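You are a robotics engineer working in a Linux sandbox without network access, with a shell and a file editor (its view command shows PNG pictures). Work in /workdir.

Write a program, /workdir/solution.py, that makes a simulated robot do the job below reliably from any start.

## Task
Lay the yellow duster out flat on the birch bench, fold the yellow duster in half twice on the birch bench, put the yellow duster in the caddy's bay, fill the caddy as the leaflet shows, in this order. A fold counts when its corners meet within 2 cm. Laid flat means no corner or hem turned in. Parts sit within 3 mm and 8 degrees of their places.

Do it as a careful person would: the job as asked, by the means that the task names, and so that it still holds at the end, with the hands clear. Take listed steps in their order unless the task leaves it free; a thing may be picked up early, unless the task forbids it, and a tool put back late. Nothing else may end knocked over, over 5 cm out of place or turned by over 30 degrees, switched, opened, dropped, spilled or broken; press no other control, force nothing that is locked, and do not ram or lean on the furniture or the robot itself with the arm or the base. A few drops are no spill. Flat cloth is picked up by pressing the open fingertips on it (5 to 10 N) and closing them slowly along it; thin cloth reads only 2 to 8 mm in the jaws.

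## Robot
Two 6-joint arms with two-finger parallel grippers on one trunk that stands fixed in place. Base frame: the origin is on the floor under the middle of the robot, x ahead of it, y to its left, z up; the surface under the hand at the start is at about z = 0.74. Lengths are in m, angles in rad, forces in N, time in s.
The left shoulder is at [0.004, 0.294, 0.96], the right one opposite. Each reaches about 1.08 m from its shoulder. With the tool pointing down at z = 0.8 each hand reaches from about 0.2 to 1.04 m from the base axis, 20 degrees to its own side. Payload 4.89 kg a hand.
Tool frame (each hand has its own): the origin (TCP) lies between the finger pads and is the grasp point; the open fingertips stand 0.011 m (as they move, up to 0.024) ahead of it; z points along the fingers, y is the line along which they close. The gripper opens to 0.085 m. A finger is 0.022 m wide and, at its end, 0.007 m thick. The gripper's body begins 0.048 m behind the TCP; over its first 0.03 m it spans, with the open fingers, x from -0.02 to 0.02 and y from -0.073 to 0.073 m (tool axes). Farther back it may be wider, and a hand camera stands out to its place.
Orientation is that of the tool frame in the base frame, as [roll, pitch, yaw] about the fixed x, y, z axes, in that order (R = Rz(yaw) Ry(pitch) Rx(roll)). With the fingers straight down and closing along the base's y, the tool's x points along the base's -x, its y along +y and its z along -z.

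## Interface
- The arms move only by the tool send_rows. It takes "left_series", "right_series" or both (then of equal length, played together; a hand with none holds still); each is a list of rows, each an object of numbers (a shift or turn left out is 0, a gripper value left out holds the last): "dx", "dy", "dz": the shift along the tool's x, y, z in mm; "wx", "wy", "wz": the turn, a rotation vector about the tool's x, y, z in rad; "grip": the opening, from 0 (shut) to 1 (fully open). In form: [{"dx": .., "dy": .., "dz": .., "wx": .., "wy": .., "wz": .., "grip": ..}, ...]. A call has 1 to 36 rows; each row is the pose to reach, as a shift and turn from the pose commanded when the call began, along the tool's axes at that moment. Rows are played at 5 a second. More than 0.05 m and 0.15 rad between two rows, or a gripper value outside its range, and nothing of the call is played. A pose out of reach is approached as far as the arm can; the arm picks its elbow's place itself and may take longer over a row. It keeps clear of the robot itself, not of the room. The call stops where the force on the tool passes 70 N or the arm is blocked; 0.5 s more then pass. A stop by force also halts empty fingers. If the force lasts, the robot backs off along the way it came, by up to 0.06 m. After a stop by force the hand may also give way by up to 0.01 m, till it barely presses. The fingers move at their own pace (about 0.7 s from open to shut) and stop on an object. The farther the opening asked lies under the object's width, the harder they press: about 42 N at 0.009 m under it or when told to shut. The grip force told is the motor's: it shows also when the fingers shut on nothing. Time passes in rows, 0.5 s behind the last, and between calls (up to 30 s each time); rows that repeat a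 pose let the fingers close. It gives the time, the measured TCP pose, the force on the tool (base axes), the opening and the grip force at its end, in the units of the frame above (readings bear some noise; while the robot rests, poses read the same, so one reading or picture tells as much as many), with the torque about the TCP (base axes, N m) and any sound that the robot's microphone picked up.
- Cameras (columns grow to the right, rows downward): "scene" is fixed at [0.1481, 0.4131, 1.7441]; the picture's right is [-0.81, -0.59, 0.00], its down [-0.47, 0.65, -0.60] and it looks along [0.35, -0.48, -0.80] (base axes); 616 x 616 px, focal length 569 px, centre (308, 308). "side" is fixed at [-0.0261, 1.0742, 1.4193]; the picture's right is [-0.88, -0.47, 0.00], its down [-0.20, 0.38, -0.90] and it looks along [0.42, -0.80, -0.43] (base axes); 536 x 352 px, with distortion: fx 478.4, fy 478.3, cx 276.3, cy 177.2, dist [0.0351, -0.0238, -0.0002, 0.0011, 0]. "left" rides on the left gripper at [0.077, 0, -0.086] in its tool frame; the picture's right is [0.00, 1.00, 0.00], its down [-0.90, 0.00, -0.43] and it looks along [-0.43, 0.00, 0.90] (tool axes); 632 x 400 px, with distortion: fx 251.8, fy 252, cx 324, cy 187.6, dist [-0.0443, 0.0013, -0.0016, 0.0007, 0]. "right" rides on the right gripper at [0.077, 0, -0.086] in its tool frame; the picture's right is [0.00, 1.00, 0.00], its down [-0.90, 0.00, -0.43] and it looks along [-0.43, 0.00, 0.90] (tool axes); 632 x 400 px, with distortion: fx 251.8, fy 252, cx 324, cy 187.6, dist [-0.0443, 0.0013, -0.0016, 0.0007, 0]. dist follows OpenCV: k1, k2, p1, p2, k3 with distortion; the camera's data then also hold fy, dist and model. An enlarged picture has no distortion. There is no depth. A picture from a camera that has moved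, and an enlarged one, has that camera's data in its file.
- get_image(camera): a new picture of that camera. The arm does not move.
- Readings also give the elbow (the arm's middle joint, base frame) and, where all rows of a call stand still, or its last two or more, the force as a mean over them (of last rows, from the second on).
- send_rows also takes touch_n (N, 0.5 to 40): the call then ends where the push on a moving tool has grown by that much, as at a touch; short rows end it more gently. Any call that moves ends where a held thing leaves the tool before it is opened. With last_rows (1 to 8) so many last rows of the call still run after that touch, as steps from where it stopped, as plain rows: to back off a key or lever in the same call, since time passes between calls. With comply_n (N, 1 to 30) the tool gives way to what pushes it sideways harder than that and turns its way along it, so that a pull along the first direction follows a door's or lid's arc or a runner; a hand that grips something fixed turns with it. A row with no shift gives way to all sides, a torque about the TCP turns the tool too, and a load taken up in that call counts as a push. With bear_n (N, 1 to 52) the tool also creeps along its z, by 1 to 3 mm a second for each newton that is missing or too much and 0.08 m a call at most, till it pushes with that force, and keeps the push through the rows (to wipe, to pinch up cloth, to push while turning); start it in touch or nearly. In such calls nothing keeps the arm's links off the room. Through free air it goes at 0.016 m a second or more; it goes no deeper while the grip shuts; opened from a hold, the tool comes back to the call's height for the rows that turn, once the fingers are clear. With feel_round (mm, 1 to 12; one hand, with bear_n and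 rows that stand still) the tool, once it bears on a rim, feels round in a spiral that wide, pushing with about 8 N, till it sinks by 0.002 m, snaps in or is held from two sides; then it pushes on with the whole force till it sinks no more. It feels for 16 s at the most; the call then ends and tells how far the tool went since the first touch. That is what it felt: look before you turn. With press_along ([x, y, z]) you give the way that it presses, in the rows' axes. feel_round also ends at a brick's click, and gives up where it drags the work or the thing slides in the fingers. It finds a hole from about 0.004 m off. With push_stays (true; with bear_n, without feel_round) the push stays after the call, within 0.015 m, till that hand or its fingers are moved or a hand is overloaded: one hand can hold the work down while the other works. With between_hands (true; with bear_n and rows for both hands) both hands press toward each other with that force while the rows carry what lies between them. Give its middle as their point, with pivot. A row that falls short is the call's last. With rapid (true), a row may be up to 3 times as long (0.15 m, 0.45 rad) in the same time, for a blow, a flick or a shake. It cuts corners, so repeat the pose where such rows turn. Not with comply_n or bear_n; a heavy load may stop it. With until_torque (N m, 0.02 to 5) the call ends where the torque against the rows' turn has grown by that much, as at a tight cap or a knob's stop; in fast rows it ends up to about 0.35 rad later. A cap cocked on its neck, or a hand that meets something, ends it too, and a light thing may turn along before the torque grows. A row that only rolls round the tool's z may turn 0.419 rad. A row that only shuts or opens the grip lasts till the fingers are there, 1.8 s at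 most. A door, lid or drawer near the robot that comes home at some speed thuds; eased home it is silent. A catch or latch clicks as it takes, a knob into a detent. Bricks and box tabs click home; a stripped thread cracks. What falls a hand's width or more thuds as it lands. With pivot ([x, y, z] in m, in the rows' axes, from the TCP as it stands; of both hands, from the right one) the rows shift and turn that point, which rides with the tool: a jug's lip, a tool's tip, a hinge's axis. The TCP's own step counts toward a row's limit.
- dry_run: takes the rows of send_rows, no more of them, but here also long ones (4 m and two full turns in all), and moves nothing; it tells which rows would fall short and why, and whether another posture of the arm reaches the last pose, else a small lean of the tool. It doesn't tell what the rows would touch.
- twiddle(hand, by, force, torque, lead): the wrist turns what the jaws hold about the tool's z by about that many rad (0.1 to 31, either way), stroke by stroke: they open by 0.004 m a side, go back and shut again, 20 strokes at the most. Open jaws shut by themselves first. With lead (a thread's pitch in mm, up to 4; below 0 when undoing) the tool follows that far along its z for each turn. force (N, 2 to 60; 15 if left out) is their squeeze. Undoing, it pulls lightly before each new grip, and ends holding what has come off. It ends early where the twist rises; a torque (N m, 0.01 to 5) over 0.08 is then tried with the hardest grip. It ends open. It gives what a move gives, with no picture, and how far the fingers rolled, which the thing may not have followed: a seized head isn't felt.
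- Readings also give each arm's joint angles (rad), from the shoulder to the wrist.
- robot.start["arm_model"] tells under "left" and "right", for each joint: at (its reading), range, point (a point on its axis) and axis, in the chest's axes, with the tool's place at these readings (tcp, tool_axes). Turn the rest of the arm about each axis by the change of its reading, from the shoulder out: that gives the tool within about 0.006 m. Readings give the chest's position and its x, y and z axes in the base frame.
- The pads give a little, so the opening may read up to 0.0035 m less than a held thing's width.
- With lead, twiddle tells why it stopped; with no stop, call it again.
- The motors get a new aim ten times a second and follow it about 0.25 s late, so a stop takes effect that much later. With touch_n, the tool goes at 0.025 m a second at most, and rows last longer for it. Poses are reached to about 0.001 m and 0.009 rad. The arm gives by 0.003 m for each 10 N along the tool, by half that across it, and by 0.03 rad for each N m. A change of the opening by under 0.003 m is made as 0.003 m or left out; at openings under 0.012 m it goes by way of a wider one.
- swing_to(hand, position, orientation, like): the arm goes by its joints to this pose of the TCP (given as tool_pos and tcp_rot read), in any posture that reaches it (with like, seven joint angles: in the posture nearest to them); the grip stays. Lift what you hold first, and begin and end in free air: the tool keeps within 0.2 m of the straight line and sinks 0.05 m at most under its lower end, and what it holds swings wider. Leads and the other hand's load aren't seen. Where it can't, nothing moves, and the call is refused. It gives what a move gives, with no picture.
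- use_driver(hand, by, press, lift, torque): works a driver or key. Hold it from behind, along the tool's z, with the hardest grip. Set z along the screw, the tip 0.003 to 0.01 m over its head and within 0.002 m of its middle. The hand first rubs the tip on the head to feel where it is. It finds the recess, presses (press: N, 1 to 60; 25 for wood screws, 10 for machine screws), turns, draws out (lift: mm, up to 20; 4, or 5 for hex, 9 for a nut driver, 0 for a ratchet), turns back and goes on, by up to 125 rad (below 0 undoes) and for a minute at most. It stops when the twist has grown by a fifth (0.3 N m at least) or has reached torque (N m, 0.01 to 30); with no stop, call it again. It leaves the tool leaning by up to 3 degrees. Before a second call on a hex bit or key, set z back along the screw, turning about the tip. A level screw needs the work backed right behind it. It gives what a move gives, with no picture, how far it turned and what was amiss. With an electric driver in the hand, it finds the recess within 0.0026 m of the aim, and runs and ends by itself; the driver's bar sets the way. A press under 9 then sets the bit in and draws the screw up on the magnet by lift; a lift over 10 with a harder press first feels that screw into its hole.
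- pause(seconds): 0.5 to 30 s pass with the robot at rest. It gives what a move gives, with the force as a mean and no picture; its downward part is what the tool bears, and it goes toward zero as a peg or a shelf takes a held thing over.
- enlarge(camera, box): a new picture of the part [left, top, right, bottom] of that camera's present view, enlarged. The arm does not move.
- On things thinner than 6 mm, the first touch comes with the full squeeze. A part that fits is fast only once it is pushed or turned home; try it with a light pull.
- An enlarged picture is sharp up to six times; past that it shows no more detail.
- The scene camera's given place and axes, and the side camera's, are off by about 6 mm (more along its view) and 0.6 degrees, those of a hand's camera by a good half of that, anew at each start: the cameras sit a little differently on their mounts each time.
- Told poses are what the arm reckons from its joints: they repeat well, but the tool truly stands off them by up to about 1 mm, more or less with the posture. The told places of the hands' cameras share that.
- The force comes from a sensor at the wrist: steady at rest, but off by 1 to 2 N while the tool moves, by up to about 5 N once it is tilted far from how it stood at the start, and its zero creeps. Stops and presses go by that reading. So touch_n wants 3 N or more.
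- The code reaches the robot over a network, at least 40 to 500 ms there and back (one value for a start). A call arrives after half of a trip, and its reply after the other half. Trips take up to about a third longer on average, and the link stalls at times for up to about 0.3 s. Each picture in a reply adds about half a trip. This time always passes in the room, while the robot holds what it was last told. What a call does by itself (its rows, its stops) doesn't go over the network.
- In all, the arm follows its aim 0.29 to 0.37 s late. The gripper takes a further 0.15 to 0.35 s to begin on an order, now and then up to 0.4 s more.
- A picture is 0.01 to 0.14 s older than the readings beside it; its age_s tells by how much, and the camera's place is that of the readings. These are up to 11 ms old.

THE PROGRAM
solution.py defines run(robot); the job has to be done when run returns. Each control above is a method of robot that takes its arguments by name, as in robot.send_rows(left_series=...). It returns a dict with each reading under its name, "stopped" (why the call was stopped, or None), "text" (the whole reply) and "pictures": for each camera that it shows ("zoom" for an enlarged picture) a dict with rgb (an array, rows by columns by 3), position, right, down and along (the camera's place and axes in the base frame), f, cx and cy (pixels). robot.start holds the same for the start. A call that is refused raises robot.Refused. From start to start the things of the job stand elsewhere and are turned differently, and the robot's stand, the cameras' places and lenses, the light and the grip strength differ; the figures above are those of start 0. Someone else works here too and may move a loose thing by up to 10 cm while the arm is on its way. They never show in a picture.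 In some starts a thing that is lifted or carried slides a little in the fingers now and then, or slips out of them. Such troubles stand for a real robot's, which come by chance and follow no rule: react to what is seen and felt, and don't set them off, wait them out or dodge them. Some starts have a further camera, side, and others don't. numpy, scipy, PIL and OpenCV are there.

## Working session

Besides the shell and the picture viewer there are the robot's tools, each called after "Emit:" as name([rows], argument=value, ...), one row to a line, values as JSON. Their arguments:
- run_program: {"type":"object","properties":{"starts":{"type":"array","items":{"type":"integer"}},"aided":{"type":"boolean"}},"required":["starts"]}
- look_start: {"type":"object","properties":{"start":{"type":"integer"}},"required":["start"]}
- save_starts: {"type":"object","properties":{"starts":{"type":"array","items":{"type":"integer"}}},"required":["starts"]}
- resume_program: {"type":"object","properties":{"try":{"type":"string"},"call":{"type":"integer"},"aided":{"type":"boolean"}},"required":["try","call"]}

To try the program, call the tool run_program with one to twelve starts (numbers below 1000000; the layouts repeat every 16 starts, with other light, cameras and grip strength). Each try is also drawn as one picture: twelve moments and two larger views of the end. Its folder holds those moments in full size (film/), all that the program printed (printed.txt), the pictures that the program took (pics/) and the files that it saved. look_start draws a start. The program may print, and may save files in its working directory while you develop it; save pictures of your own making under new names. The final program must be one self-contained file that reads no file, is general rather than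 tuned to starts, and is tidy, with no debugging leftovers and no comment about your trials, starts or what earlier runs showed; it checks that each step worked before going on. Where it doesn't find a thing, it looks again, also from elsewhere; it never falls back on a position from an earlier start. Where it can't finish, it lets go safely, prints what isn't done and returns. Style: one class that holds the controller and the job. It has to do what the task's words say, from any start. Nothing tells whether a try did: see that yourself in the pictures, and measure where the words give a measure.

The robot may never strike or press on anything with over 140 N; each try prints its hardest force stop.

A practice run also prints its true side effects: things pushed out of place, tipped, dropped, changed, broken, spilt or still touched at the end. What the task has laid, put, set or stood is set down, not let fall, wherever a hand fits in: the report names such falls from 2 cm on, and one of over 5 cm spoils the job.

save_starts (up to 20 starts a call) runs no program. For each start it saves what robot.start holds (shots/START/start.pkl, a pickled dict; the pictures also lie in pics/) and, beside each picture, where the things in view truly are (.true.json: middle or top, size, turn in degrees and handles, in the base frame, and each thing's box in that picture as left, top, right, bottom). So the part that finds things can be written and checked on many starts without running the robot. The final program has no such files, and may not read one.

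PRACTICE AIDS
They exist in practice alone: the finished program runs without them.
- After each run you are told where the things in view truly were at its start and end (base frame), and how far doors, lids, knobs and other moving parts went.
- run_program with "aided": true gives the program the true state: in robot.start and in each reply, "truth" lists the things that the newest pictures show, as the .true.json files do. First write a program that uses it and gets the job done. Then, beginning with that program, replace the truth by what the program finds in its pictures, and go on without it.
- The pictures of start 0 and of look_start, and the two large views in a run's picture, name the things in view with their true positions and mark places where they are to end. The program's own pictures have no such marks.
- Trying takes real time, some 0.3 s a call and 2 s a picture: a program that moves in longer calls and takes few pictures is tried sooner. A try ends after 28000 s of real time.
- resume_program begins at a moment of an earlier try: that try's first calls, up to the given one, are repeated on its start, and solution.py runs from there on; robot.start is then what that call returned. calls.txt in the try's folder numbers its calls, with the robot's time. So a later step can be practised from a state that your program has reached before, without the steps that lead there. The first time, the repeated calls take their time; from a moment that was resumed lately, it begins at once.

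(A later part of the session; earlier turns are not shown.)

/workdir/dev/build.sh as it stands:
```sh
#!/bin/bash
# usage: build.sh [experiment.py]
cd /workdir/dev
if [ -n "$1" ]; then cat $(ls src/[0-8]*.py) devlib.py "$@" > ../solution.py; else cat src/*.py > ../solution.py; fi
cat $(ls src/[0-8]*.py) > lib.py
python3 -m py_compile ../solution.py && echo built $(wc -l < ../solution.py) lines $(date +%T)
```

```bash
cd /workdir/dev; cat src/00_head.py src/50_ctl.py src/55_room.py
```

```text
"""Lay out and fold a duster, put it in a caddy, and fill the caddy with bottles, jars and brushes.

A hand's pose is the vector [x, y, z, yaw, lean x, lean y]: the tool points down, is turned by
yaw about the vertical (at 0 its camera is on the robot's side) and then leans so that the
fingers point along the horizontal vector 'lean', by that vector's length in rad.
"""
import functools
import itertools
import re
from types import SimpleNamespace

import cv2
import numpy as np
from scipy import ndimage, optimize, spatial
from scipy.spatial.transform import Rotation

BENCH = 0.74                       # height of the bench top
BENCH_SIZE = (0.81, 1.31)
SHELF = (0.6, 0.55)                # its front edge, behind and above the front edge of the bench
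HANDS = ("left", "right")
OPEN = 0.085
DOWN = np.diag([-1.0, 1.0, -1.0])
UP = np.array([0.0, 0.0, 1.0])


class CaddyJob:
    """Controls the two arms and does the job with them."""

    def __init__(self, robot):
        self.robot = robot
        self.reading = dict(robot.start)
        chest = np.array(self.reading["chest axes"]).T
        self.shoulder = {hand: self.reading["chest position"] + chest @ robot.start["arm_model"][hand]["point"][0]
                         for hand in HANDS}
        self.aim = {hand: self.measured(hand) for hand in HANDS}
        self.aim_known = dict.fromkeys(HANDS, True)
        self.opening = dict.fromkeys(HANDS, OPEN)
        self.mount = {hand: np.zeros(6) for hand in HANDS}
        self.wood = dict.fromkeys(HANDS)
        self.corner = None          # the bench's near right corner
        self.caddy = None           # x, y and yaw
        self.board = None           # x, y and yaw
        self.duster = None          # x and y of its middle
        self.spine = 0.0            # the heading from its middle to its last fold
        self.blocks = {}            # hulls round the things that stay where they are
        self.parts = [SimpleNamespace(paint=paint, kind=kind, socket=socket, foot=None, axis=UP, seated=False, tried=[])
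                      for paint, kind, socket in PARTS]
        self.load = None            # the part in the right hand, with its foot and axis in the tool frame

    # ------------------------------------------------------------ moving

    def measured(self, hand):
        axes = Rotation.from_euler("xyz", self.reading[hand + "_tcp_rot"]).as_matrix()
        return self.unwound(hand, pose_from(self.reading[hand + "_tool_pos"], axes))

    def force(self, hand):
        return np.array(self.reading[hand + "_contact_force"])

    def width(self, hand):
        return self.reading[hand + "_grip_width"]

    def off_by(self, goals):
        return max(length(self.measured(hand)[:3] - goal[:3]) for hand, goal in goals.items())

    def pan(self, hand, wrist):
        """The heading of the arm when its wrist is over this place."""
        out = wrist[..., :2] - self.shoulder[hand][:2]
        return heading(out) + np.sign(self.shoulder[hand][1]) * np.arcsin(np.minimum(0.134 / length(out), 1))

    def unwound(self, hand, poses):
        """The same poses, with yaw counted from the middle of the wrist's range."""
        poses = np.array(poses, float)
        pan = self.pan(hand, poses[..., :3] - 0.242 * axes_of(poses)[..., 2])
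        poses[..., 3] = pan + wrap(poses[..., 3] - pan)
        return poses

    def series(self, rows):
        """Each hand's poses as the robot takes them: as steps from its present aim."""
        series = {}
        for hand, poses in rows.items():
            axes = axes_of(self.aim[hand])
            steps = np.hstack([(poses[:, :3] - self.aim[hand][:3]) @ axes * 1000, Rotation.from_matrix(axes.T @ axes_of(poses)).as_rotvec()])
            series[hand + "_series"] = [dict(zip(("dx", "dy", "dz", "wx", "wy", "wz"), step)) for step in steps.tolist()]
        return series

    def play(self, rows, grips=None, **options):
        """Send each hand through its poses, one a row; tells why the robot stopped early, if it did.

        Cloth that leaves the fingers is no reason to stop.
        """
        first, count = 0, len(next(iter(rows.values())))
        while first < count:
            batch = {hand: np.array(poses)[first:first + 36] for hand, poses in rows.items()}
            series = self.series(batch)
            for hand, poses in batch.items():
                self.aim[hand] = poses[-1]
                for row, opening in zip(series[hand + "_series"], [] if grips is None else grips[first:]):
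                    row["grip"] = float(np.clip(opening / OPEN, 0, 1))
                    self.opening[hand] = opening
            reply = self.robot.send_rows(**series, **options)
            self.reading.update(reply)
            short = re.search(r"hand out of reach.*", reply["text"])
            for hand in rows:
                cut_short = reply["stopped"] or short or "bear_n" in options
                if cut_short or not self.aim_known[hand]:
                    self.aim[hand] = self.measured(hand)
                    self.aim_known[hand] = not cut_short and length(self.force(hand)) < 3
            slip = re.search(r"row (\d+).*left the tool", reply["stopped"] or "")
            if reply["stopped"] and (self.load or not slip):
                return reply["stopped"]
            if short and self.off_by({hand: poses[-1] for hand, poses in batch.items()}) > 0.015:
                return short[0]
            misses = np.sum([length(poses - self.aim[hand]) for hand, poses in batch.items()], 0)
            first += 1 + np.argmin(misses[:int(slip[1])]) if slip else 36
        return None

    def rows_through(self, goals, speed, starts=None):
        """Rows that lead each hand through its waypoints, all in step, easing in and out."""
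        ways = {hand: np.vstack([(starts or self.aim)[hand], poses]) for hand, poses in goals.items()}
        for points in ways.values():
            points[:, 3] = np.unwrap(points[:, 3])
        legs = [np.diff(points, axis=0) for points in ways.values()]
        spans = np.max([np.maximum(length(leg[:, :3]) / speed, (np.abs(leg[:, 3]) + length(leg[:, 4:])) / 0.72)
                        for leg in legs], 0) + 1e-6
        knots = np.concatenate([[0], np.cumsum(spans)])
        count = int(np.ceil(knots[-1] * 5))
        pace = np.array([0.5] + [1.0] * (count - 1) + [0.5]) if count > 2 else np.ones(count)
        times = np.cumsum(pace) / pace.sum() * knots[-1]
        return {hand: np.stack([np.interp(times, knots, column) for column in points.T], 1)
                for hand, points in ways.items()}

    def move(self, goals, speed=0.24, grip=None, **options):
        rows = self.rows_through(goals, speed)
        count = len(next(iter(rows.values())))
        return self.play(rows, None if grip is None else [grip] * count, **options)

    def set_grip(self, hands, openings, **options):
        """Work the fingers through these openings while the hands stand still."""
        return self.play({hand: [self.aim[hand]] * len(openings) for hand in hands}, openings, **options)

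    # ------------------------------------------------------------ looking

    def look(self, hand, at=None):
        """A picture from a hand's camera; given points, an enlarged one that just shows them."""
        if at is None:
            picture = self.robot.get_image(camera=hand)["pictures"][hand]
        else:
            whole = self.camera_of(hand)
            pixels = project(whole, at)
            size = np.array(whole.rgb.shape[1::-1])
            low, high = pixels.min(0), pixels.max(0)
            half = size / 2 * np.clip(np.max((high - low) / size), 1 / 6, 1)
            middle = np.clip((low + high) / 2, half, size - half)
            box = np.round([*(middle - half), *(middle + half)]).astype(int).tolist()
            picture = self.robot.enlarge(camera=hand, box=box)["pictures"]["zoom"]
        view = mounted(view_from(picture), self.mount[hand])
        view.wood, view.clear = self.wood[hand], clear_of_fingers(view, self.measured(hand), self.width(hand))
        return view

    def camera_of(self, hand, pose=None):
        """The hand's camera as it would stand at a pose."""
        view, start = view_from(self.robot.start["pictures"][hand]), self.robot.start
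        first = Rotation.from_euler("xyz", start[hand + "_tcp_rot"]).as_matrix()
        pose = self.aim[hand] if pose is None else pose
        change = axes_of(pose) @ first.T
        view.told_eye = pose[:3] + change @ (view.told_eye - start[hand + "_tool_pos"])
        view.told_axes = view.told_axes @ change.T
        return mounted(view, self.mount[hand])

    @staticmethod
    def viewpoint(target, distance, yaw, slant=(0.0, 0.0)):
        """The pose that has the target in the clear part of the picture, seen along a slant from above."""
        axes = axes_of(pose_of(target, yaw, slant))
        axes = axes @ Rotation.from_rotvec([0, 0.2, 0]).as_matrix()
        sight = axes_of(pose_of(target, yaw, slant))[:, 2]
        return pose_from(target - distance * sight - axes @ [0.077, 0, -0.086], axes)

    # ------------------------------------------------------------ keeping clear

    def balls(self, hand, poses, opening):
        """Centres and radii of balls that cover a hand, its load and its arm at each pose, and the reserve of reach."""
        poses, own = np.atleast_2d(poses), hand_balls(opening)
        if self.load and hand == "right":
            kind = self.load.part.kind
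            heights = np.arange(0.6 * kind.radius, kind.height, 0.008)[:, None]
            own = np.vstack([own, np.hstack([self.load.foot + heights * self.load.axis, 0 * heights + kind.radius])])
        centres, radii, within = arm_balls(self.shoulder[hand], poses)
        placed = poses[:, None, :3] + own[:, :3] @ axes_of(poses).transpose(0, 2, 1)
        big = own[:, 3] > 0.015
        folded = (length(np.hstack([placed[:, big], centres[:, -8:]])[:, :, None] - centres[:, None, :8])
                  - np.concatenate([own[big, 3], radii[-8:]])[:, None] - radii[:8])
        return np.hstack([placed, centres]), np.concatenate([own[:, 3], radii]), np.minimum(within, folded.min((1, 2)) - 0.022)

    def room_gap(self, points, but=None):
        """How far points are from the walls, the shelf and the things on the bench, but for one part."""
        x, y, z = np.moveaxis(points - at_height(self.corner, BENCH), -1, 0)
        gaps = [y, BENCH_SIZE[0] - x, np.maximum(SHELF[0] - x, SHELF[1] - z)]
        gaps += [hull_gap(points, hull.equations) for hull in self.blocks.values()]
        if self.caddy is not None:
            gaps.append(np.maximum(box_gap(points, at_height(self.caddy, BENCH), self.caddy[2], [*CADDY_HALF, CADDY_TOP - BENCH]),
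                                   -box_gap(points, on_caddy(self.caddy, BAY_MIDDLE, BENCH), self.caddy[2], [*BAY_HALF, 1])))
        if self.board is not None:
            gaps.append(box_gap(points, at_height(self.board, BENCH), self.board[2], [*BOARD_HALF, BOARD_TOP - BENCH]))
            gaps.append(box_gap(points, on_caddy(self.board, HOLDER[0], BOARD_TOP), self.board[2], HOLDER[1]))
        gaps += [cylinder_gap(points, part.foot, part.axis, part.kind.height, max(part.kind.radius, 0.009))
                 for part in self.parts if part.foot is not None and part is not but]
        return np.min(gaps, 0)

    def gaps(self, hand, poses, opening, but=None):
        """For each pose and each ball of the hand and arm, its gap to the room; below zero where out of reach."""
        centres, radii, within = self.balls(hand, poses, opening)
        gaps = self.room_gap(centres, but)
        gaps = np.where(radii > 0.01, np.minimum(gaps, centres[..., 2] - BENCH), gaps) - radii
        return np.where(within[:, None] > 0, gaps, within[:, None] - 0.1)

    def clearance(self, hand, poses, opening, but=None):
        return self.gaps(hand, poses, opening, but).min(1)

    def apart(self, left, right, opening, crosswise=False):
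        """The gap between the two arms at pairs of poses, or at every left pose with every right one."""
        (a, a_radii, _), (b, b_radii, _) = self.balls("left", left, opening), self.balls("right", right, opening)
        for radii in (a_radii, b_radii):
            radii[-37:] += [0.015] * 34 + [0.004] * 3          # the arms' housings have corners that the balls miss
        in_a, in_b = ((radii > 0.007) | (np.arange(len(radii)) % 7 == 0) for radii in (a_radii, b_radii))
        a, b, both = a[:, in_a], b[:, in_b], a_radii[in_a, None] + b_radii[in_b]

        def gaps(one, other):
            squares = np.sum(one ** 2, -1)[..., None] + np.sum(other ** 2, -1)[..., None, :]
            return (np.sqrt(np.abs(squares - 2 * one @ np.swapaxes(other, -1, -2))) - both).min((-1, -2))

        return np.array([gaps(one, b) for one in a]) if crosswise else gaps(a, b)

    def leeway(self, rows, opening, but=None):
        """For each row, the least gap to the room and between the arms; a hand without rows stands still."""
        left, right = (rows.get(hand, self.aim[hand]) for hand in HANDS)
        return np.min([self.apart(left, right, opening),
                       *(self.clearance(hand, poses, opening, but) for hand, poses in rows.items())], 0)

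    def legs_to(self, goals, opening, margin=0.014):
        """The stops (up, across, down) of the lowest clear way from where the hands are to their goals."""
        ends = {hand: self.unwound(hand, [self.aim[hand], goal]) for hand, goal in goals.items()}
        lowest = min(poses[:, 2].min() for poses in ends.values())
        at_ends = self.leeway(ends, opening) - 0.002
        detours = itertools.product([0, *np.arange(lowest + 0.02, 1.0, 0.02), 1.03, 1.12], (0, -0.08, 0.08, -0.16, 0.2))
        ways = []
        for height, aside in sorted(detours, key=lambda detour: max(detour[0], lowest) + 2 * abs(detour[1])):
            stops = {}
            for hand, (first, last) in ends.items():
                middle = raised((first + last) / 2, aside, np.array([-0.5, np.sign(self.shoulder[hand][1]), 0]))
                stops[hand] = np.array([first, middle, last, last])
                stops[hand][:3, 2] = np.maximum(stops[hand][:3, 2], height)
            rows = self.rows_through(stops, 0.06)
            run = np.cumsum(np.max([length(np.diff(poses[:, :4], axis=0, prepend=poses[:1, :4]) * (1, 1, 1, 0.05))
                                    for poses in rows.values()], 0))
            needed = np.minimum(margin, np.minimum(at_ends[0] + 0.08 * run, at_ends[1] + 0.08 * (run[-1] - run)))
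            gaps = self.leeway(rows, opening)
            ways.append((np.min(gaps - needed), gaps.min(), stops))
            if ways[-1][0] >= 0:
                break
        spare, gap, stops = max(ways, key=lambda tried: tried[0])
        if spare < 0 and gap < min(0.002, *at_ends):
            raise RuntimeError("there is no clear way for the arm")
        return [{hand: poses[leg] for hand, poses in stops.items()} for leg in ([0], [1, 2], [3])]

    def travel(self, goals, grip=None):
        """Bring hands to their goals through free air, by a detour where the straight way isn't clear."""
        rows, starts = {hand: [] for hand in goals}, self.aim
        for leg in self.legs_to(goals, max(map(self.width, goals)) if grip is None else grip):
            for hand, poses in self.rows_through(leg, 0.24, starts).items():
                rows[hand] += [*poses, poses[-1]]
            starts = {hand: poses[-1] for hand, poses in leg.items()}
        stopped = self.play(rows, None if grip is None else [grip] * len(rows[hand]))
        if not stopped and self.off_by(goals) > 0.004:
            self.log('OFF', self.off_by(goals))
            self.aim.update({hand: self.measured(hand) for hand in goals})
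            stopped = self.move(goals, 0.06)
        if stopped or self.off_by(goals) > 0.01:
            raise RuntimeError(f"the arm didn't get to its goal: {stopped or 'out of reach'}")

    def parked(self, hand):
        return pose_of((0.38, 0.36 * np.sign(self.shoulder[hand][1]), 1.04))

    def face(self, hand, target, distance, slant=(0.0, 0.0), yaw=0.0):
        """Bring a hand's camera before a target, as nearly from this side as there is room; the other hand gives way."""
        other = HANDS[hand == "left"]
        if length(self.aim[other][:3] - self.parked(other)[:3]) > 0.02:
            self.travel({other: self.parked(other)})
        shifts = plan_grid((-0.6, -0.6), (0.61, 0.61), 0.1).reshape(-1, 2)
        for shift in shifts[np.argsort(length(shifts))]:
            goal = {hand: self.viewpoint(target, distance, yaw, slant + shift)}
            if self.leeway(goal, OPEN).min() > 0.025:
                return self.travel(goal, None if self.load else OPEN)
        raise RuntimeError("the camera can't be brought into place")

    def look_round(self, hand, target, half, distance, slants):
        """Enlarged views of a box round the target, along each of these slants."""
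        views = []
        for slant in slants:
            self.face(hand, target, distance, np.array(slant))
            views.append(self.look(hand, box_round(target, half)))
        return views

    # ------------------------------------------------------------ the survey

    def survey(self):
        """Look over the bench from high up, and find the things on it and the errors of the hands' cameras."""
        views = {hand: [] for hand in HANDS}
        for x, sides, slant in ((0.46, (0.5, -0.36), 0.0), (0.76, (0.42, -0.2), 0.4)):
            self.move({hand: self.viewpoint(at_height((x, y), BENCH), 0.55, 0, (slant, 0)) for hand, y in zip(HANDS, sides)})
            for hand in HANDS:
                views[hand].append(self.look(hand))
        self.move({"left": self.viewpoint(at_height((0.5, 0.06), BENCH), 0.52, 0), "right": self.parked("right")})
        views["left"].append(self.look("left"))
        for hand in HANDS:
            self.wood[hand] = wood_tone(views[hand])
            for view in views[hand]:
                view.wood = self.wood[hand]
        views = views["left"] + views["right"]
        self.corner = find_corner(views)
        self.duster = self.corner + (0.22, 0.9)
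        hulls = {"leaflet": find_leaflet(views, self.corner), "shirt": find_shirt(views, self.corner)}
        self.blocks = {name: hull for name, hull in hulls.items() if hull}
        self.find_caddy("left")
        for hand in HANDS:
            self.calibrate(hand)

    def find_caddy(self, hand):
        """Search the bench for the caddy, beginning where it was last seen."""
        places = [self.corner + (0.22, y) for y in (0.68, 0.45, 0.9)]
        for near in places if self.caddy is None else [self.caddy[:2], *places]:
            for slant in ((0, 0), (0.2, -0.3)):
                view, = self.look_round(hand, at_height(near, CADDY_TOP), (0.22, 0.24, 0), 0.48, [slant])
                caddy, count = search_caddy(view, near - 0.26, near + 0.26)
                if count > 3.5:
                    return self.put_caddy(caddy)
        raise RuntimeError("the caddy isn't to be seen")

    def put_caddy(self, caddy):
        """Note the caddy's pose, and with it those of the parts in it."""
        self.caddy = caddy
        for part in self.parts:
            if part.seated:
                part.foot, part.axis = on_caddy(caddy, part.socket, SOCKET_FLOOR), UP

    def sight_caddy(self, view, tolerance=0.0006):
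        """The view with the numbers and pixel places of the caddy's dots in it, or None if it shows too few."""
        caddy = self.caddy
        for _ in range(2):
            numbers, pixels = sight_dots(view, caddy)
            if len(numbers) >= 3:
                caddy, _, miss = fit_caddy([(view, numbers, pixels)], caddy)
                if miss < tolerance:
                    self.put_caddy(caddy)
                    return view, numbers, pixels
            middle = on_caddy(self.caddy, DOT_PLACES.mean(0))[:2]
            caddy = search_caddy(view, middle - 0.17, middle + 0.17)[0]
        return None

    def calibrate(self, hand):
        """Find how the hand's camera sits on its mount, from views of the caddy's dots with the hand turned."""
        side = np.sign(self.shoulder[hand][1])
        for _ in range(3):
            sightings = []
            for yaw, slant in ((0, (0, 0)), (1.5, (0.2, -0.2 * side)), (-1.5, (0.2, -0.2 * side))):
                middle = on_caddy(self.caddy, DOT_PLACES.mean(0))
                self.face(hand, middle, 0.27, np.array(slant), yaw - 0.4 * side)
                sightings.append(self.sight_caddy(self.look(hand, box_round(middle, (0.11, 0.11, 0))), 0.003))
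            if all(sightings):
                caddy, mount, miss = fit_caddy(sightings, self.caddy, self.mount[hand])
                self.log('cal', hand, caddy, mount, miss, [len(s[1]) for s in sightings])
                if miss < 0.0005:
                    self.mount[hand] = mount
                    return self.put_caddy(caddy)
            self.find_caddy(hand)
        raise RuntimeError("the caddy can't be measured")
```

```bash
cd /workdir/dev; cat devlib.py e18.py e14.py src/35_duster.py
```

```text
import pickle, time
np.set_printoptions(precision=4,suppress=True,linewidth=200)
class Spy:
    "wraps the robot: logs calls, keeps the truth"
    def __init__(s,robot):
        s._r=robot; s.start=robot.start; s.Refused=robot.Refused; s.truth=robot.start.get('truth'); s.n=0; s.f=open('log.txt','a',buffering=1); s.t=0
    def __getattr__(s,k):
        f=getattr(s._r,k)
        def g(**kw):
            r=f(**kw); s.n+=1; s.t=r.get('time_s',s.t)
            if r.get('truth'): s.truth=r['truth']
            odd=[l[:170] for l in r['text'].split('\n') if not l.startswith(('left_','right_','chest','time_s','left joints','right joints','taken','stops so far')) and ' times; it has' not in l]
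            if odd and 'changed by as much' not in odd[0] and 'every row' not in odd[0]: s.log('   !',k,odd)
            return r
        return g
    def log(s,*a): print(f'[{s.n} {s.t:.0f}]',*a,file=s.f)
    def thing(s,n):
        t=[t for t in (s.truth or []) if n in t['name']]
        return t[0] if t else None
class Dev(CaddyJob):
    V={}
    def __init__(s,robot,origin=None,call=0):
        spy=Spy(robot); now=dict(robot.start)
        if origin:
            spy.start=pickle.load(open('/workdir/runs/%s/start.pkl'%origin,'rb'))
        else: pickle.dump(dict(robot.start),open('start.pkl','wb'))
        super().__init__(spy); s.k=0; s.log=s.robot.log; s.tag=''
        if origin:
            s.reading.update(now); s.aim={h:s.measured(h) for h in HANDS}; s.opening={h:s.width(h) for h in HANDS}
            import glob
            V=[pickle.load(open(f,'rb')) for f in sorted(glob.glob('/workdir/runs/%s/view*.pkl'%origin))]
            s.restore([v for v in V if v['call']<=call][-1]['state'])
    def restore(s,S):
        s.corner,s.caddy,s.board,s.wood,s.mount=S['corner'],S['caddy'],S['board'],S['wood'],S['mounts']
        s.blocks={k:spatial.ConvexHull(p) for k,p in S['blocks'].items()}
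        s.duster,s.spine=S.get('duster'),S.get('spine')
        for p,q in zip(s.parts,S['parts']): p.foot,p.axis,p.seated=q
    def look(s,hand,at=None):
        v=super().look(hand,at); s.k+=1; v.hand,v.pose,v.opening=hand,s.measured(hand),s.width(hand)
        d={k:x for k,x in vars(v).items() if isinstance(x,(np.ndarray,tuple,str,float)) and (k=='rgb' or np.size(x)<100)}; d['state']=dict(duster=s.duster,spine=s.spine,corner=s.corner,caddy=s.caddy,board=s.board,blocks={k:h.points for k,h in s.blocks.items()},wood=s.wood,mounts=s.mount,parts=[(p.foot,p.axis,p.seated) for p in s.parts])
        d['rgb']=cv2.imencode('.png',v.rgb)[1]; d['truth']=s.robot.truth; d['call']=s.robot.n; d['tag']=s.tag; d['mount']=s.mount[hand]
        pickle.dump(d,open('view%03d.pkl'%s.k,'wb')); return v
    def cl(s,tag=''):
        t=s.robot.thing('duster')
        if t: s.log(tag,'duster',t['own_corners'],t['lies_open'],t['top_z'])
    def st(s,h,tag=''): s.log(tag,h,s.measured(h),'err',(s.measured(h)-s.aim[h])[:3]*1000,'F',s.force(h),'w',s.width(h))
    def note(s,**k):
        pickle.dump(k,open('note%03d.pkl'%s.k,'wb'))
    def film(s,tag):
        if getattr(s,'filming',False):
            for c in ('side','scene'):
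                if c in s.robot.start['pictures']:
                    cv2.imwrite('film%03d_%s.jpg'%(s.robot.n,tag),s.robot.get_image(camera=c)['pictures'][c]['rgb'][...,::-1]); break
    def peek(s,name):
        if not getattr(s,'peeking',False): return
        tag=s.tag; s.tag='p'+name+tag
        for h in HANDS if name!='laid' else ('left',): s.look(h)
        s.tag=tag; t=s.robot.thing('duster')
        if not t: return
        c=np.array(t['own_corners'])
        s.log('PEEK',name,' '.join('%s %s'%(h[0],(length(c-s.tips(h))*1000).round(0)) for h in HANDS),'z',((c[:,2]-BENCH)*1000).round(0))
    def true_room(s):
        T=s.robot.thing; b=np.array(T('bench')['top'][:2]); s.corner=b-np.array(BENCH_SIZE)/2
        c=T('finishing caddy'); bay=np.array(T('bay')['top']); s.caddy=np.array([*c['centre'][:2],heading(bay-c['centre'])-np.pi/2])
        P=s.corner+np.array([[0.48,1.16],[0.47,1.2],[0.43,1.25],[0.35,1.28],[0.32,1.26],[0.29,1.23],[0.28,1.17],[0.35,1.09],[0.41,1.08],[0.45,1.08]])
        s.blocks={'shirt':spatial.ConvexHull(np.vstack([at_height(P,BENCH-0.05),at_height(P,BENCH+0.04),at_height((P+P.mean(0))/2,BENCH+0.08)]))}
        l=T('leaflet')
        if l:
            y=np.radians(l['yaw'])+np.pi/2; c=np.array(l['centre'][:2])
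            s.blocks['leaflet']=spatial.ConvexHull([at_height(c+turned((x,w),y),z) for w in(-.21,.21) for x,z in((-.097,BENCH-.05),(-.097,BENCH+.005),(.097,BENCH-.05),(.097,1.005),(.07,1.005))])
    def true_part(s,p):
        n={'white':'clear'}.get(p.paint,p.paint); T=[t for t in (s.robot.truth or []) if n in t['name'] and t['name'].split()[-1] in('bottle','jar','brush')]
        if not T: return None
        return T[0] if p.foot is None else min(T,key=lambda t:length(np.array(t['centre'])-p.foot))
    def ptext(s,p):
        if p.foot is None: return p.paint[:4]+' NONE'
        t=s.true_part(p); e=(p.foot+p.axis*p.kind.height/2-t['centre'])*1000 if t else np.zeros(3)
        return '%s %.2f e%.1f,%.1f,%.1f t%.0f/%s'%(p.paint[:4],getattr(p,'fit',0),*e,np.degrees(np.arccos(p.axis[2])),t and t['tilt'])
    def parts_log(s,n): s.log('parts',n,s.board,' | '.join(s.ptext(p) for p in s.parts if not p.seated))
    def part_log(s,p,f): s.log('inspect',f,s.ptext(p),p.foot)
    def true_stage(s):
        t=s.robot.thing('duster')
        if not t: return None
        c=np.array(t['own_corners']); d=length(c[:,None]-c[None])
        half=min(max(d[0,1],d[2,3]),max(d[0,3],d[1,2])); inb=s.in_bay(np.array(t['centre'][:2]))
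        return SimpleNamespace(open=t['lies_open'],half=half,quarter=d.max(),top=t['top_z'],bay=inb,cz=c[:,2].max())
    def shape_log(s,d,tag):
        c=four_corners(d.outline); r=cv2.minAreaRect(np.float32(d.outline)); T=s.true_stage()
        s.log('SHAPE',tag,'area %.3f'%(len(d.cells)*1e-6/DUSTER**2),'rect',np.sort(r[1]).round(3),'sides',length(c-np.roll(c,1,0)).round(3),'diag',length(c-np.roll(c,2,0))[:2].round(3),'h98 %.3f'%np.percentile(d.heights,98),
              'TRUE',T and 'open %.2f half %.3f quarter %.3f top %.3f cz %.3f bay %d'%(T.open,T.half,T.quarter,T.top,T.cz,T.bay))
        return T
def shot_dev(robot,k):
    import json,glob
    j=Dev.__new__(Dev); spy=Spy(robot); now=dict(robot.start); spy.start=pickle.load(open(f'/workdir/shots/{k}/start.pkl','rb'))
    CaddyJob.__init__(j,spy); j.k=0; j.log=spy.log; j.tag=''; j.reading.update(now); j.aim={h:j.measured(h) for h in HANDS}; j.opening={h:j.width(h) for h in HANDS}
    T={}
    for f in glob.glob(f'/workdir/shots/{k}/pics/*.true.json'):
        J=json.load(open(f)); J=J if isinstance(J,list) else [v for v in J.values() if isinstance(v,list)][0]
        for t in J: T[t['name']]=t
    spy.truth=list(T.values()); j.true_room(); j.duster=j.corner+(.2,.93); return j
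def pop_variant():
    import os,fcntl
    with open('/workdir/dev/queue.txt','r+') as f:
        fcntl.flock(f,fcntl.LOCK_EX); L=f.read().split('\n'); f.seek(0); f.truncate(); f.write('\n'.join(L[1:])); return L[0]
def which_shot(robot):
    return next(k for k in range(16) if np.allclose(pickle.load(open(f'/workdir/shots/{k}/start.pkl','rb'))['pictures']['left']['position'],robot.start['pictures']['left']['position'],atol=3e-4))
def run(robot):
    line=pop_variant(); V=eval('dict(%s)'%line)
    j=Dev(robot,'028_start15',87); j.V=V; j.tag='it0'; d,S=pickle.load(open('/workdir/dev/quarter.pkl','rb')); j.restore(S); j.peeking=True; j.log=print
    try:
        print(line); j.stow(d,0); j.tag='it1'; j.face('left',on_caddy(j.caddy,BAY_MIDDLE),0.3); j.look('left'); print(j.true_stage())
    except Exception as e:
        import traceback; print(traceback.format_exc()[-600:])
def run(robot):
    global PINCH,SPREAD
    k=which_shot(robot); j=shot_dev(robot,k); j.variant,stow,PINCH=dict(l.split(':') for l in open('/workdir/dev/queue.txt').read().split())[str(k)].split(',')
    PINCH=float(PINCH)/1000; SPREAD=PINCH+.01
    pickle.dump(dict(robot.start),open('start.pkl','wb'))
    try:
        j.log('VARIANT',j.variant,stow,PINCH); j.move({h:j.parked(h) for h in HANDS})
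        done=0; fails=0; j.calibrate('left'); smoothed=False
        for it in range(30):
            j.tag='it%d'%it
            d=j.see_duster(); T=j.shape_log(d,'%s stage %d'%(j.tag,done))
            ok=[True,T.open>=0.97 and T.half>0.262,T.half<0.04 and T.open>0.44,T.quarter<0.05 and T.open>0.2,T.bay]
            done=next(n for n in (done+1,done,0) if ok[n])
            if done==4 or j.robot.t>(520 if not done else 640): break
            deeper=0.006*(fails%3); j.peeking=done>0
            if done<2 and T.open>0.9 and not smoothed and ('p' in j.variant or not done): j.log('plan smooth'); j.smooth(d); smoothed=True; done=0; continue
            smoothed=False
            got=j.stow(d,deeper,stow) if done==3 else j.fold(d,deeper,done-1) if done else j.spread(d,deeper)
            fails=0 if got else fails+1
    except Exception as e:
        import traceback; j.log('ERR',traceback.format_exc())


# ---------------------------------------------------------------- the duster

DUSTER = 0.275                     # its side
PINCH = 0.04                       # the opening from which the fingers pinch it up
STRIDE = 0.002                     # between the points of its outline


def duster_cover(view, grid, floor):
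    """From 0 to 1: how surely the duster covers each cell of a map of the bench in a view."""
    rgb = sample(view.rgb, project(view, at_height(grid, floor + 0.001)))
    tone = tones(cv2.GaussianBlur(rgb.astype(np.float32), (0, 0), 0.8))
    yellow = tone[..., 2] - tone[..., 1]
    wood = np.percentile(yellow[(rgb.max(-1) > 50) & (tone[..., 1] > 0.1)], 20)
    return np.clip((yellow - wood - 0.1) / 0.4, 0, 1) * (tone[..., 1] > 0) * (rgb.max(-1) > 12)


def trace_duster(views, grid, floor):
    """The duster's outline (anticlockwise), its thickness just inside each point of that, and its map of heights."""
    step = grid[1, 0, 0] - grid[0, 0, 0]
    cover = np.mean([duster_cover(view, grid, floor) for view in views], 0)
    mask = largest_patch(ndimage.binary_opening(cover > 0.5))
    heights, agreement = height_map(views, grid, floor + np.concatenate([np.arange(-2, 12), np.arange(12, 56, 1.5)]) / 1000)
    heights = np.where(agreement > 0.15, heights - floor, 0.02)
    contours = cv2.findContours(np.uint8(mask), cv2.RETR_EXTERNAL, cv2.CHAIN_APPROX_NONE)[0]
    cells = ndimage.gaussian_filter1d(max(contours, key=len)[:, 0, ::-1] * 1.0, 1.5, axis=0, mode="wrap")
    if np.sum(across(cells) * np.roll(cells, -1, 0)) < 0:
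        cells = cells[::-1]
    run = np.concatenate([[0], np.cumsum(length(np.diff(cells, axis=0)))])
    cells = np.stack([np.interp(np.arange(0, run[-1], STRIDE / step), run, column) for column in cells.T], 1)
    inward = way(corner_angles(cells, 0.012)[1])
    thickness = np.median([ndimage.map_coordinates(heights, (cells + inward * depth / step).T, order=0)
                           for depth in (0.005, 0.008, 0.011)], 0)
    return SimpleNamespace(outline=grid[0, 0] + cells * step, thickness=thickness, cells=grid[mask], heights=heights[mask],
                           H=heights, A=agreement, cover=cover)


def corner_angles(outline, span=0.022):
    """The inner angle at each point of an outline, and the heading that halves it."""
    count = round(span / STRIDE)
    ahead, behind = (heading(np.roll(outline, shift, 0) - outline) for shift in (-count, count))
    angles = (behind - ahead) % (2 * np.pi)
    return angles, ahead + angles / 2


def find_hems(duster):
    """Sides of the outline to take the duster by, the most promising first: a score and their first and last point's numbers.

    Its right side is preferred. Laying it down by that turns it a quarter turn, so that one hem after the other is turned out.
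    """
    outline, count = duster.outline, len(duster.outline)
    angles = corner_angles(outline)[0]
    thin = ndimage.uniform_filter1d(np.clip((0.007 - duster.thickness) / 0.004, 0, 1), 21, mode="wrap")
    worth = 0.04 * np.exp(-(np.maximum(angles - 1.6, 0) / 0.6) ** 2) * (1 + thin)
    ends = {*np.flatnonzero((angles == ndimage.minimum_filter1d(angles, 15, mode="wrap")) & (angles < 2.6)), *np.flatnonzero(angles < 3.3)[::12]}
    hems = []
    for first, last in itertools.permutations(ends, 2):
        span = outline[last] - outline[first]
        if 0.12 < length(span) < 1.08 * DUSTER and -0.9 < heading(span) < 2.75:
            side = outline.take(np.arange(first, first + (last - first) % count), 0, mode="wrap")
            bulge = np.max((outline[first] - side) @ across(unit(span)))
            hems.append((length(span) - 1.5 * bulge - 0.1 * max(abs(heading(span)), 0.3) + worth[first] + worth[last], first, last))
    chosen = []
    for score, *pair in sorted(hems, reverse=True):
        if all(length(outline[pair] - outline[others]).max() > 0.025 for _, *others in chosen):
            chosen.append((score, *pair))
    return chosen


def four_corners(outline):
    """Where the sides of a four-sided outline meet, anticlockwise."""
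    slant = np.radians(cv2.minAreaRect(np.float32(outline))[2]) + np.pi / 4
    tips = np.argmax(outline @ way(slant + np.arange(4) * np.pi / 2).T, 0)
    sides = []
    for first, last in zip(tips, np.roll(tips, -1)):
        count = max((last - first) % len(outline), 4)
        points = outline.take(np.arange(first + count // 8, first + count - count // 8), 0, mode="wrap")
        along, place = cv2.fitLine(np.float32(points * 1000), cv2.DIST_L1, 0, 0.01, 0.001).reshape(2, 2)
        sides.append([*across(along), -across(along) @ place / 1000])
    meetings = np.cross(np.roll(sides, 1, 0), sides)
    return meetings[:, :2] / (meetings[:, 2:] + 1e-9)
```

```bash
cd /workdir/dev; echo "sop=75" > queue.txt; ./build.sh e18.py; cat src/70_fill.py
```

```text
built 1827 lines 23:49:12

    # ------------------------------------------------------------ finding the parts

    def floor(self, places, reach=0.008):
        """These places, each at the height of what a part would rest on there."""
        tops = [(self.caddy, self.caddy[2], np.add(CADDY_HALF, reach), CADDY_TOP),
                (on_caddy(self.caddy, BAY_MIDDLE), self.caddy[2], np.subtract(BAY_HALF, 0.012), BAY_FLOOR + 0.008)]
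        if self.board is not None:
            tops.insert(0, (self.board, self.board[2], np.add(BOARD_HALF, reach), BOARD_TOP))
        heights = BENCH
        for middle, yaw, half, top in tops:
            heights = np.where(np.all(np.abs(turned(places[..., :2] - middle[:2], -yaw)) < half, -1), top, heights)
        return at_height(places, heights)

    def spot_parts(self, views, parts, low, high):
        """Give those of the parts their poses that the views show in a rectangle of the bench; returns the rest."""
        cells = self.floor(plan_grid(np.maximum(low, self.corner), high, 0.003).reshape(-1, 2))
        hulls = [hull.points for hull in self.blocks.values()]
        hulls += [box_round(part.foot + UP * part.kind.height / 2, (part.kind.radius, part.kind.radius, part.kind.height / 2))
                  for part in self.parts if part.seated]
        for view, points in itertools.product(views, hulls):
            hide(view, points)
        for hull in self.blocks.values():
            cells = cells[hull_gap(cells, hull.equations) > 0.012]
        offers, rest = [], list(parts)
        for kind in (BOTTLE, JAR, BRUSH):
            alike = [part for part in parts if part.kind is kind]
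            for foot, axis, fits, edges in search_parts(views, cells, kind, [part.paint for part in alike]) if alike else []:
                offers += [(fit ** 2 * edges, part, foot, axis) for fit, part in zip(fits, alike) if fit * min(edges / 0.33, 1) > 0.5]
        for fit, part, foot, axis in sorted(offers, key=lambda offer: -offer[0]):
            spine = foot + np.linspace(0.2, 0.8, 7)[:, None] * part.kind.height * axis
            if part in rest and all(cylinder_gap(spine, other.foot, other.axis, other.kind.height, other.kind.radius).min() > 0.003
                                    for other in parts if other not in rest):
                part.foot, part.axis, part.fit = foot, axis, fit
                rest.remove(part)
        return rest

    def find_parts(self, wanted=None):
        """Look for the board and for the parts that aren't in their sockets; farther afield till the wanted one is found."""
        missing = [part for part in self.parts if not part.seated]
        for number, offset in enumerate(((0.2, 0.3), (0.2, 0.62), (0.42, 0.25), (0.2, 0.9))):
            near = self.corner + offset
            slants = turned(np.array([(0.25, -0.3), (-0.2, -0.3), (0.05, 0.15)]), -0.8 * number) + (0.1 * number, 0)
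            views = self.look_round("right", at_height(near, BENCH + 0.02), (0.23, 0.27, 0), 0.52, slants)
            if number == 0:
                grid = at_height(plan_grid(near - 0.25, near + 0.3, 0.003), BOARD_TOP)
                board, fit = find_rectangle(views, grid, "board", BOARD_HALF)
                self.board = board if fit > 0.4 else self.board
                for part in missing:
                    part.foot = None
            missing = self.spot_parts(views, missing, near - 0.26, near + 0.28)
            self.parts_log(number)
            if wanted not in missing:
                return True
        return False

    def inspect(self, part):
        """Measure a part's pose from close by; tells whether it is still where it was seen."""
        kind, middle = part.kind, part.foot + part.axis * part.kind.height / 2
        views = self.look_round("right", middle, (0.06, 0.06, 0.01), 0.28, ((0.3, -0.3), (-0.3, -0.3)))
        if self.spot_parts(views, [part], middle[:2] - 0.02, middle[:2] + 0.02):
            return False
        seen = part.foot + part.axis * kind.height / 2
        if length(seen[:2] - middle[:2]) > 0.014:
            return False
        resting = self.floor(seen, 0) + UP * kind.radius
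        if part.axis[2] == 1 and kind is not BRUSH:
            top = part.foot + UP * kind.height
            view, = self.look_round("right", top, (0.04, 0.04, 0), 0.19, [(0, 0)])
            if colour_fits([view], kind, [part.paint], part.foot[None], UP[None])[0, 0] < 0.4:
                return False
            top = sharpen_pose([view], kind, part.foot, UP)[0] + UP * kind.height
            part.foot = centre_of_rings(view, top, kind.rings[-1][1]) - UP * kind.height
        elif abs(part.axis[2]) < 0.15 and length(seen - resting) < 0.004:
            part.axis = at_height(unit(part.axis[:2]), 0)
            part.foot = resting - part.axis * kind.height / 2
        return True

    # ------------------------------------------------------------ handling the parts

    def crowding(self, poses, opening, but=None):
        """For poses that the right hand comes down to, a cost that grows as it gets near things; infinite if it touches."""
        gaps = np.min([self.gaps("right", raised(poses, rise), opening, but) for rise in (0, 0.015, 0.035)], 0)
        scales = 0.003 + 0.15 * self.balls("right", poses[0], opening)[1]
        return np.where(gaps.min(1) > 0, np.exp(-np.maximum(gaps, 0) / scales).sum(1), np.inf)

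    def grasps(self, part, leans=(0.0,)):
        """The poses and openings at which the hand can take a part, the best first.

        What stands is taken along its axis; what lies is taken with the hand leaning toward its top by one of the leans.
        """
        kind, choices = part.kind, []
        if part.axis[2] > 0.9:
            for yaw, higher, lean in itertools.product(np.arange(24) * np.pi / 12, (0, 0.006), (0, -0.2, 0.2, -0.4, 0.4)):
                tip = part.foot + (kind.grip + higher * (kind is not BRUSH)) * part.axis
                choices.append((tip_pose(tip, yaw, lean_along(-part.axis) + lean * way(yaw), 2 * kind.radius),
                                100 * higher + 10 * abs(lean)))
        else:
            toward, pitch = unit(part.axis[:2]), np.arcsin(part.axis[2])
            for lean, shift, turn, depth in itertools.product(leans, (-0.003, -0.009, 0.003), (0, np.pi), (0.012, 0.004)):
                lean, spot = lean - pitch, part.foot + (kind.grip + shift) * part.axis
                lowest = self.floor(spot, -0.01)[2] + 0.002 + 0.011 * abs(np.sin(lean))
                tip = spot - min(depth, (spot[2] - lowest) / np.cos(lean)) * at_height(np.sin(lean) * toward, np.cos(lean))
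                choices.append((tip_pose(tip, heading(toward) + turn, -lean * toward, 2 * kind.radius),
                                3 * abs(lean + pitch - leans[0]) + 50 * abs(shift + 0.003) - 100 * depth))
        poses, costs = map(np.array, zip(*choices))
        poses = self.unwound("right", poses)
        costs = costs + 0.1 * np.abs(poses[:, 3] - self.pan("right", poses))
        costs += sum(8 * (length((poses - pose) * (10, 10, 10, 1, 1, 1)) < 0.35) for pose in part.tried)
        spares = (0.016, 0.009)
        costs = np.array([costs + self.crowding(poses, 2 * kind.radius + spare, part) + 0.02 / spare for spare in spares])
        order = zip(*np.unravel_index(np.argsort(costs, axis=None), costs.shape))
        return [(poses[k], 2 * kind.radius + spares[n]) for n, k in order if costs[n, k] < np.inf]

    @staticmethod
    def load_of(part, pose):
        """How a part sits in a hand that shuts on it at this pose."""
        axes = axes_of(pose)
        return SimpleNamespace(part=part, foot=(part.foot - pose[:3]) @ axes * (1, 0, 1), axis=unit(part.axis @ axes * (1, 0, 1)),
                               taken=pose, back=part.axis if part.axis[2] > 0.9 else UP)

    def placings(self, load, feet, yaws, upright=True):
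        """The poses that have a load's foot at each of these places, with each of these yaws, upright or lying."""
        lean = np.arctan2(-load.axis[0], -load.axis[2])
        lean = lean if upright else lean - np.sign(lean) * np.pi / 2
        poses = np.array([pose_of(foot, yaw, lean * way(yaw)) for foot in feet for yaw in yaws])
        poses[:, :3] -= axes_of(poses) @ load.foot
        return self.unwound("right", poses)

    def free_placing(self, load, upright):
        """The pose that stands a load on a free spot of the bench, or lays it there ready to be stood up; or None."""
        part, kind = load.part, load.part.kind
        spots = at_height(plan_grid(self.corner + 0.08, self.corner + (0.5, 1.0), 0.03).reshape(-1, 2), BENCH + 0.005)
        spots = spots[self.room_gap(spots, part) > (0.04 if upright else kind.height + 0.02)]
        spots = spots[np.argsort(length(spots - load.taken[:3]))[:60]] + UP * (kind.radius * (not upright) - 0.005)
        poses = self.placings(load, spots, np.arange(12) * np.pi / 6, upright)
        costs = (self.crowding(poses, 2 * kind.radius + 0.016, part) + 10 * length(poses[:, :2] - load.taken[:2])
                 + 0.5 * np.abs(poses[:, 3] - load.taken[3]))
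        tops = axes_of(poses) @ load.axis
        tips = poses[:, :3] + axes_of(poses) @ load.foot + (kind.grip - 0.003) * tops
        nexts = [tip_pose(tip, heading(top) * (not upright), -0.85 * top[:2], 2 * kind.radius) for tip, top in zip(tips, tops)]
        costs += self.crowding(self.unwound("right", nexts), 2 * kind.radius + 0.016, part) - 2 * tops[:, 0]
        return poses[np.argmin(costs)] if costs.min() < np.inf else None

    def holds_load(self):
        return self.load is not None and self.width("right") > 0.004

    def lower(self, pose, speed):
        """Bring the right hand gently to a pose; tells whether it touched something."""
        self.aim["right"] = self.measured("right")
        return bool(self.move({"right": pose}, speed, touch_n=5))

    def take(self, part, pose, opening):
        """Come down on a part, grip it and lift it off."""
        load, kind = self.load_of(part, pose), part.kind
        rise = (kind.height - kind.grip if part.axis[2] > 0.9 else 2 * kind.radius + kind.height * part.axis[2]) + 0.012
        part.tried.append(pose)
        self.travel({"right": raised(pose, rise, load.back)}, opening)
        if not self.lower(pose, 0.025) and length(self.measured("right")[:3] - pose[:3]) < 0.003:
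            self.set_grip(["right"], [0, 0])
            self.st("right", "gripped")
            if abs(self.width("right") - 2 * kind.radius + 0.001) < 0.004:
                self.load, part.foot = self.load_of(part, self.measured("right")), None
                return self.move({"right": raised(pose, 0.04 if kind is BRUSH else 0.012, load.back)}, 0.06)
        self.st("right", "missed")
        self.release(opening, rise, load.back)
        raise RuntimeError("the hand missed a part")

    def release(self, opening, rise, back=UP):
        self.set_grip(["right"], [opening] * 2)
        self.load = None
        self.move({"right": raised(self.aim["right"], rise, back)}, 0.1)

    def set_down(self, pose, back=UP, rise=0.015):
        """Carry the load to a pose, lower it till it touches and let it go."""
        load, kind = self.load, self.load.part.kind
        self.travel({"right": raised(pose, rise, back)})
        self.lower(raised(pose, -0.006, back), 0.012)
        self.st("right", "set down")
        pose = self.measured("right")
        axis = axes_of(pose) @ load.axis
        load.part.foot, load.part.axis = pose[:3] + axes_of(pose) @ load.foot, UP if axis[2] > 0.98 else axis
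        self.release(2 * kind.radius + 0.012, kind.height - kind.grip + 0.02, back)

    def turn_up(self, part):
        """Stand a lying part on the bench; where the hand can't lean far enough for that, lay it somewhere better."""
        for leans, upright in (((0.85, 0.7, 1.0, 1.1, 0.6), True), ((0.0, 0.3, -0.3, 0.55, -0.55), False)):
            for pose, opening in self.grasps(part, leans)[:12:2]:
                goal = self.free_placing(self.load_of(part, pose), upright)
                if goal is not None:
                    self.log("turn up", upright, pose, goal)
                    self.take(part, pose, opening)
                    return self.set_down(goal)
        raise RuntimeError("a part lies where the hand can't take it")

    def socket_pose(self, load):
        """The best pose that has a load in its socket, or None."""
        part, turns = load.part, np.arange(24) * np.pi / 12
        poses = self.placings(load, [on_caddy(self.caddy, part.socket, SOCKET_FLOOR)], self.caddy[2] + turns)
        held, self.load = self.load, None
        costs = (self.crowding(poses, 2 * part.kind.radius + 0.012, part) + np.abs(np.sin(turns))
                 + 0.3 * np.abs(poses[:, 3] - self.pan("right", poses)))
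        self.load = held
        return poses[np.argmin(costs)] if costs.min() < np.inf else None

    def insert(self, part):
        """Take a part and put it in its socket."""
        leans = (0.85, 0.7, 1.0, 0.6)
        grasp = next((grasp for grasp in self.grasps(part, leans) if self.socket_pose(self.load_of(part, grasp[0])) is not None), None)
        if grasp is None:
            raise RuntimeError("there is no room for the hand at a part or its socket")
        self.take(part, *grasp)
        depth = CADDY_TOP - SOCKET_FLOOR
        for rise in (0.02, 0.02, 0.07, 0.02, 0.12, 0.02):
            goal = self.socket_pose(self.load)
            self.travel({"right": raised(goal, depth + rise)})
            sighting = self.sight_caddy(self.look("right", on_caddy(self.caddy, DOT_PLACES * 1.1 + (0, 0.01))))
            self.log("hover", rise, sighting and sighting[1], self.caddy)
            if sighting and rise < 0.05 and length((self.socket_pose(self.load) - goal)[:3]) < 0.008:
                break
        else:
            raise RuntimeError("the socket isn't to be seen")
        goal = self.socket_pose(self.load)
        self.aim["right"] = self.measured("right")
        self.move({"right": raised(goal, depth + 0.006)}, 0.05)
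        self.st("right", "over")
        self.lower(raised(goal, -0.005), 0.012)
        self.st("right", "in %s" % ((self.measured("right") - goal)[:3] * 1000))
        for sunk, options in ((0.002, {}), (depth - 0.008, {"feel_round": 4}), (0.002, {})):
            if self.measured("right")[2] > goal[2] + sunk and self.holds_load():
                self.set_grip(["right"], [0] * 14, bear_n=11, press_along=(-UP @ axes_of(goal)).tolist(), **options)
                self.st("right", "felt %s %s" % (options, (self.measured("right") - goal)[:3] * 1000))
        if self.measured("right")[2] > goal[2] + depth / 2 or not self.holds_load():
            self.move({"right": raised(goal, depth + 0.02)}, 0.05)
            raise RuntimeError("a part doesn't go into its socket")
        self.release(2 * part.kind.radius + 0.01, part.kind.height - part.kind.grip + 0.02)
        part.seated = True
        self.put_caddy(self.caddy)
        self.check_sockets()

    def check_sockets(self):
        """Look at the caddy, and strike off the parts that don't stand in their sockets."""
        seated = [part for part in self.parts if part.seated]
        slants = turned(np.array([(0.15, 0.35), (-0.15, -0.35)]), self.caddy[2])
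        views = self.look_round("right", on_caddy(self.caddy, (0, -0.1)), (0.11, 0.11, 0.02), 0.32, slants)
        if not any([self.sight_caddy(view) for view in views]):
            self.log("caddy unseen")
        self.log("sockets", np.array([colour_fits(views, part.kind, [part.paint], part.foot[None], UP[None], 0.022)[0, 0] for part in seated]).round(2),
                 np.array([length(sharpen_pose(views, part.kind, part.foot, UP)[0] - part.foot) * 1000 for part in seated]).round(1))

    def put_back(self):
        """Leave the right hand empty and clear of things, with its load back where it came from."""
        self.move({"right": raised(self.aim["right"], 0.015)}, 0.05)
        if self.holds_load():
            self.set_down(self.load.taken, self.load.back, 0.04)
        self.load = None

    def seat(self, part):
        """Get a part into its socket, from wherever and however it is; tells whether that worked."""
        for _ in range(9):
            try:
                if part.foot is None and not self.find_parts(part):
                    return False
                found = self.inspect(part)
                self.part_log(part, found)
                if not found:
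                    part.foot = None
                elif part.axis[2] < 0.9 and part.kind is not BRUSH:
                    self.turn_up(part)
                else:
                    self.insert(part)
                    if part.seated:
                        return True
            except RuntimeError as trouble:
                self.log("TROUBLE", trouble)
                self.put_back()
                part.foot = None
        return False
```

Emit:
resume_program(try="033_start15", call=115, aided=true)

```text
start 15: the program ran to its end; ended at 288 s after 17 calls; force stops 0; side effects: none; picture: runs/042_start15/film.png
truly, at the start (base frame, m): yellow duster middle [0.599, 0.35, 0.756], its own corners [[0.588, 0.31, 0.741], [0.511, 0.343, 0.741], [0.551, 0.268, 0.773], [0.739, 0.335, 0.741]], 29% lying open; birch bench top [0.735, 0.07, 0.74], turned 90.0 degrees; caddy's bay top [0.602, 0.043, 0.747], turned -99.0 degrees; finishing caddy middle [0.536, 0.053, 0.754], turned -99.0 degrees; pine stain bottle middle [0.648, -0.205, 0.783], turned -121.0 degrees; cherry stain bottle middle [0.427, -0.345, 0.783], turned 84.0 degrees; mahogany stain bottle middle [0.4, -0.224, 0.783], turned 73.0 degrees; walnut stain bottle middle [0.562, -0.301, 0.783], turned -120.0 degrees; ebony stain bottle middle [0.549, -0.364, 0.783], turned -178.0 degrees; clear wax jar middle [0.39, -0.279, 0.772], turned -5.0 degrees; dark wax jar middle [0.555, -0.193, 0.772], turned 19.0 degrees; gilt cream jar middle [0.481, -0.27, 0.772], turned -93.0 degrees; stubby wax brush middle [0.622, -0.245, 0.81], turned -93.0 degrees; stubby wax brush middle [0.619, -0.309, 0.81], turned -93.0 degrees; caddy leaflet middle [0.857, 0.058, 0.873], turned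 -98.0 degrees; stain board middle [0.516, -0.272, 0.756], turned -93.0 degrees
truly, at the end (base frame, m): yellow duster middle [0.6, 0.048, 0.75], its own corners [[0.657, -0.026, 0.75], [0.645, -0.014, 0.747], [0.637, -0.039, 0.748], [0.653, -0.023, 0.748]], 27% lying open; birch bench top [0.735, 0.07, 0.74], turned 90.0 degrees; caddy's bay top [0.602, 0.043, 0.747], turned -99.0 degrees; finishing caddy middle [0.536, 0.053, 0.754], turned -99.0 degrees; pine stain bottle middle [0.648, -0.205, 0.783], turned -121.0 degrees; cherry stain bottle middle [0.427, -0.345, 0.783], turned 84.0 degrees; mahogany stain bottle middle [0.4, -0.224, 0.783], turned 73.0 degrees; walnut stain bottle middle [0.562, -0.301, 0.783], turned -120.0 degrees; ebony stain bottle middle [0.549, -0.364, 0.783], turned -178.0 degrees; clear wax jar middle [0.39, -0.279, 0.772], turned -5.0 degrees; dark wax jar middle [0.555, -0.193, 0.772], turned 19.0 degrees; gilt cream jar middle [0.481, -0.27, 0.772], turned -93.0 degrees; stubby wax brush middle [0.622, -0.245, 0.81], turned -93.0 degrees; stubby wax brush middle [0.619, -0.309, 0.81], turned -93.0 degrees; caddy leaflet middle [0.857, 0.058, 0.873], turned -98.0 degrees; stain board middle [0.516, -0.272, 0.756], turned -93.0 degrees
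sop=75
plan cost 0.5665137104295743 splay {'left': 0.25, 'right': 0.25} first 0.10830048863084145 line 1.424990980026343 drag -1.7166016735634504 [0.6042 0.0432 0.755 ] course 0 0
pinched [0.0069, 0.0048] [0.0039, 0.0048] None ['left', 'right']
PEEK pinch l [105. 106. 119. 104.] r [34. 39. 41. 32.] z [ 8.  1. 16.  8.]
hang [0.0039, 0.0048]
PEEK hang l [115. 114. 130. 111.] r [34. 46. 40. 33.] z [65. 34. 60. 54.]
PEEK laid l [114. 101. 126. 111.] r [33. 30. 38. 31.] z [12.  8.  8.  9.]
namespace(open=0.27, half=np.float64(0.02262741699796953), quarter=np.float64(0.0262678510731274), top=0.762, bay=np.True_, cz=np.float64(0.75))
```

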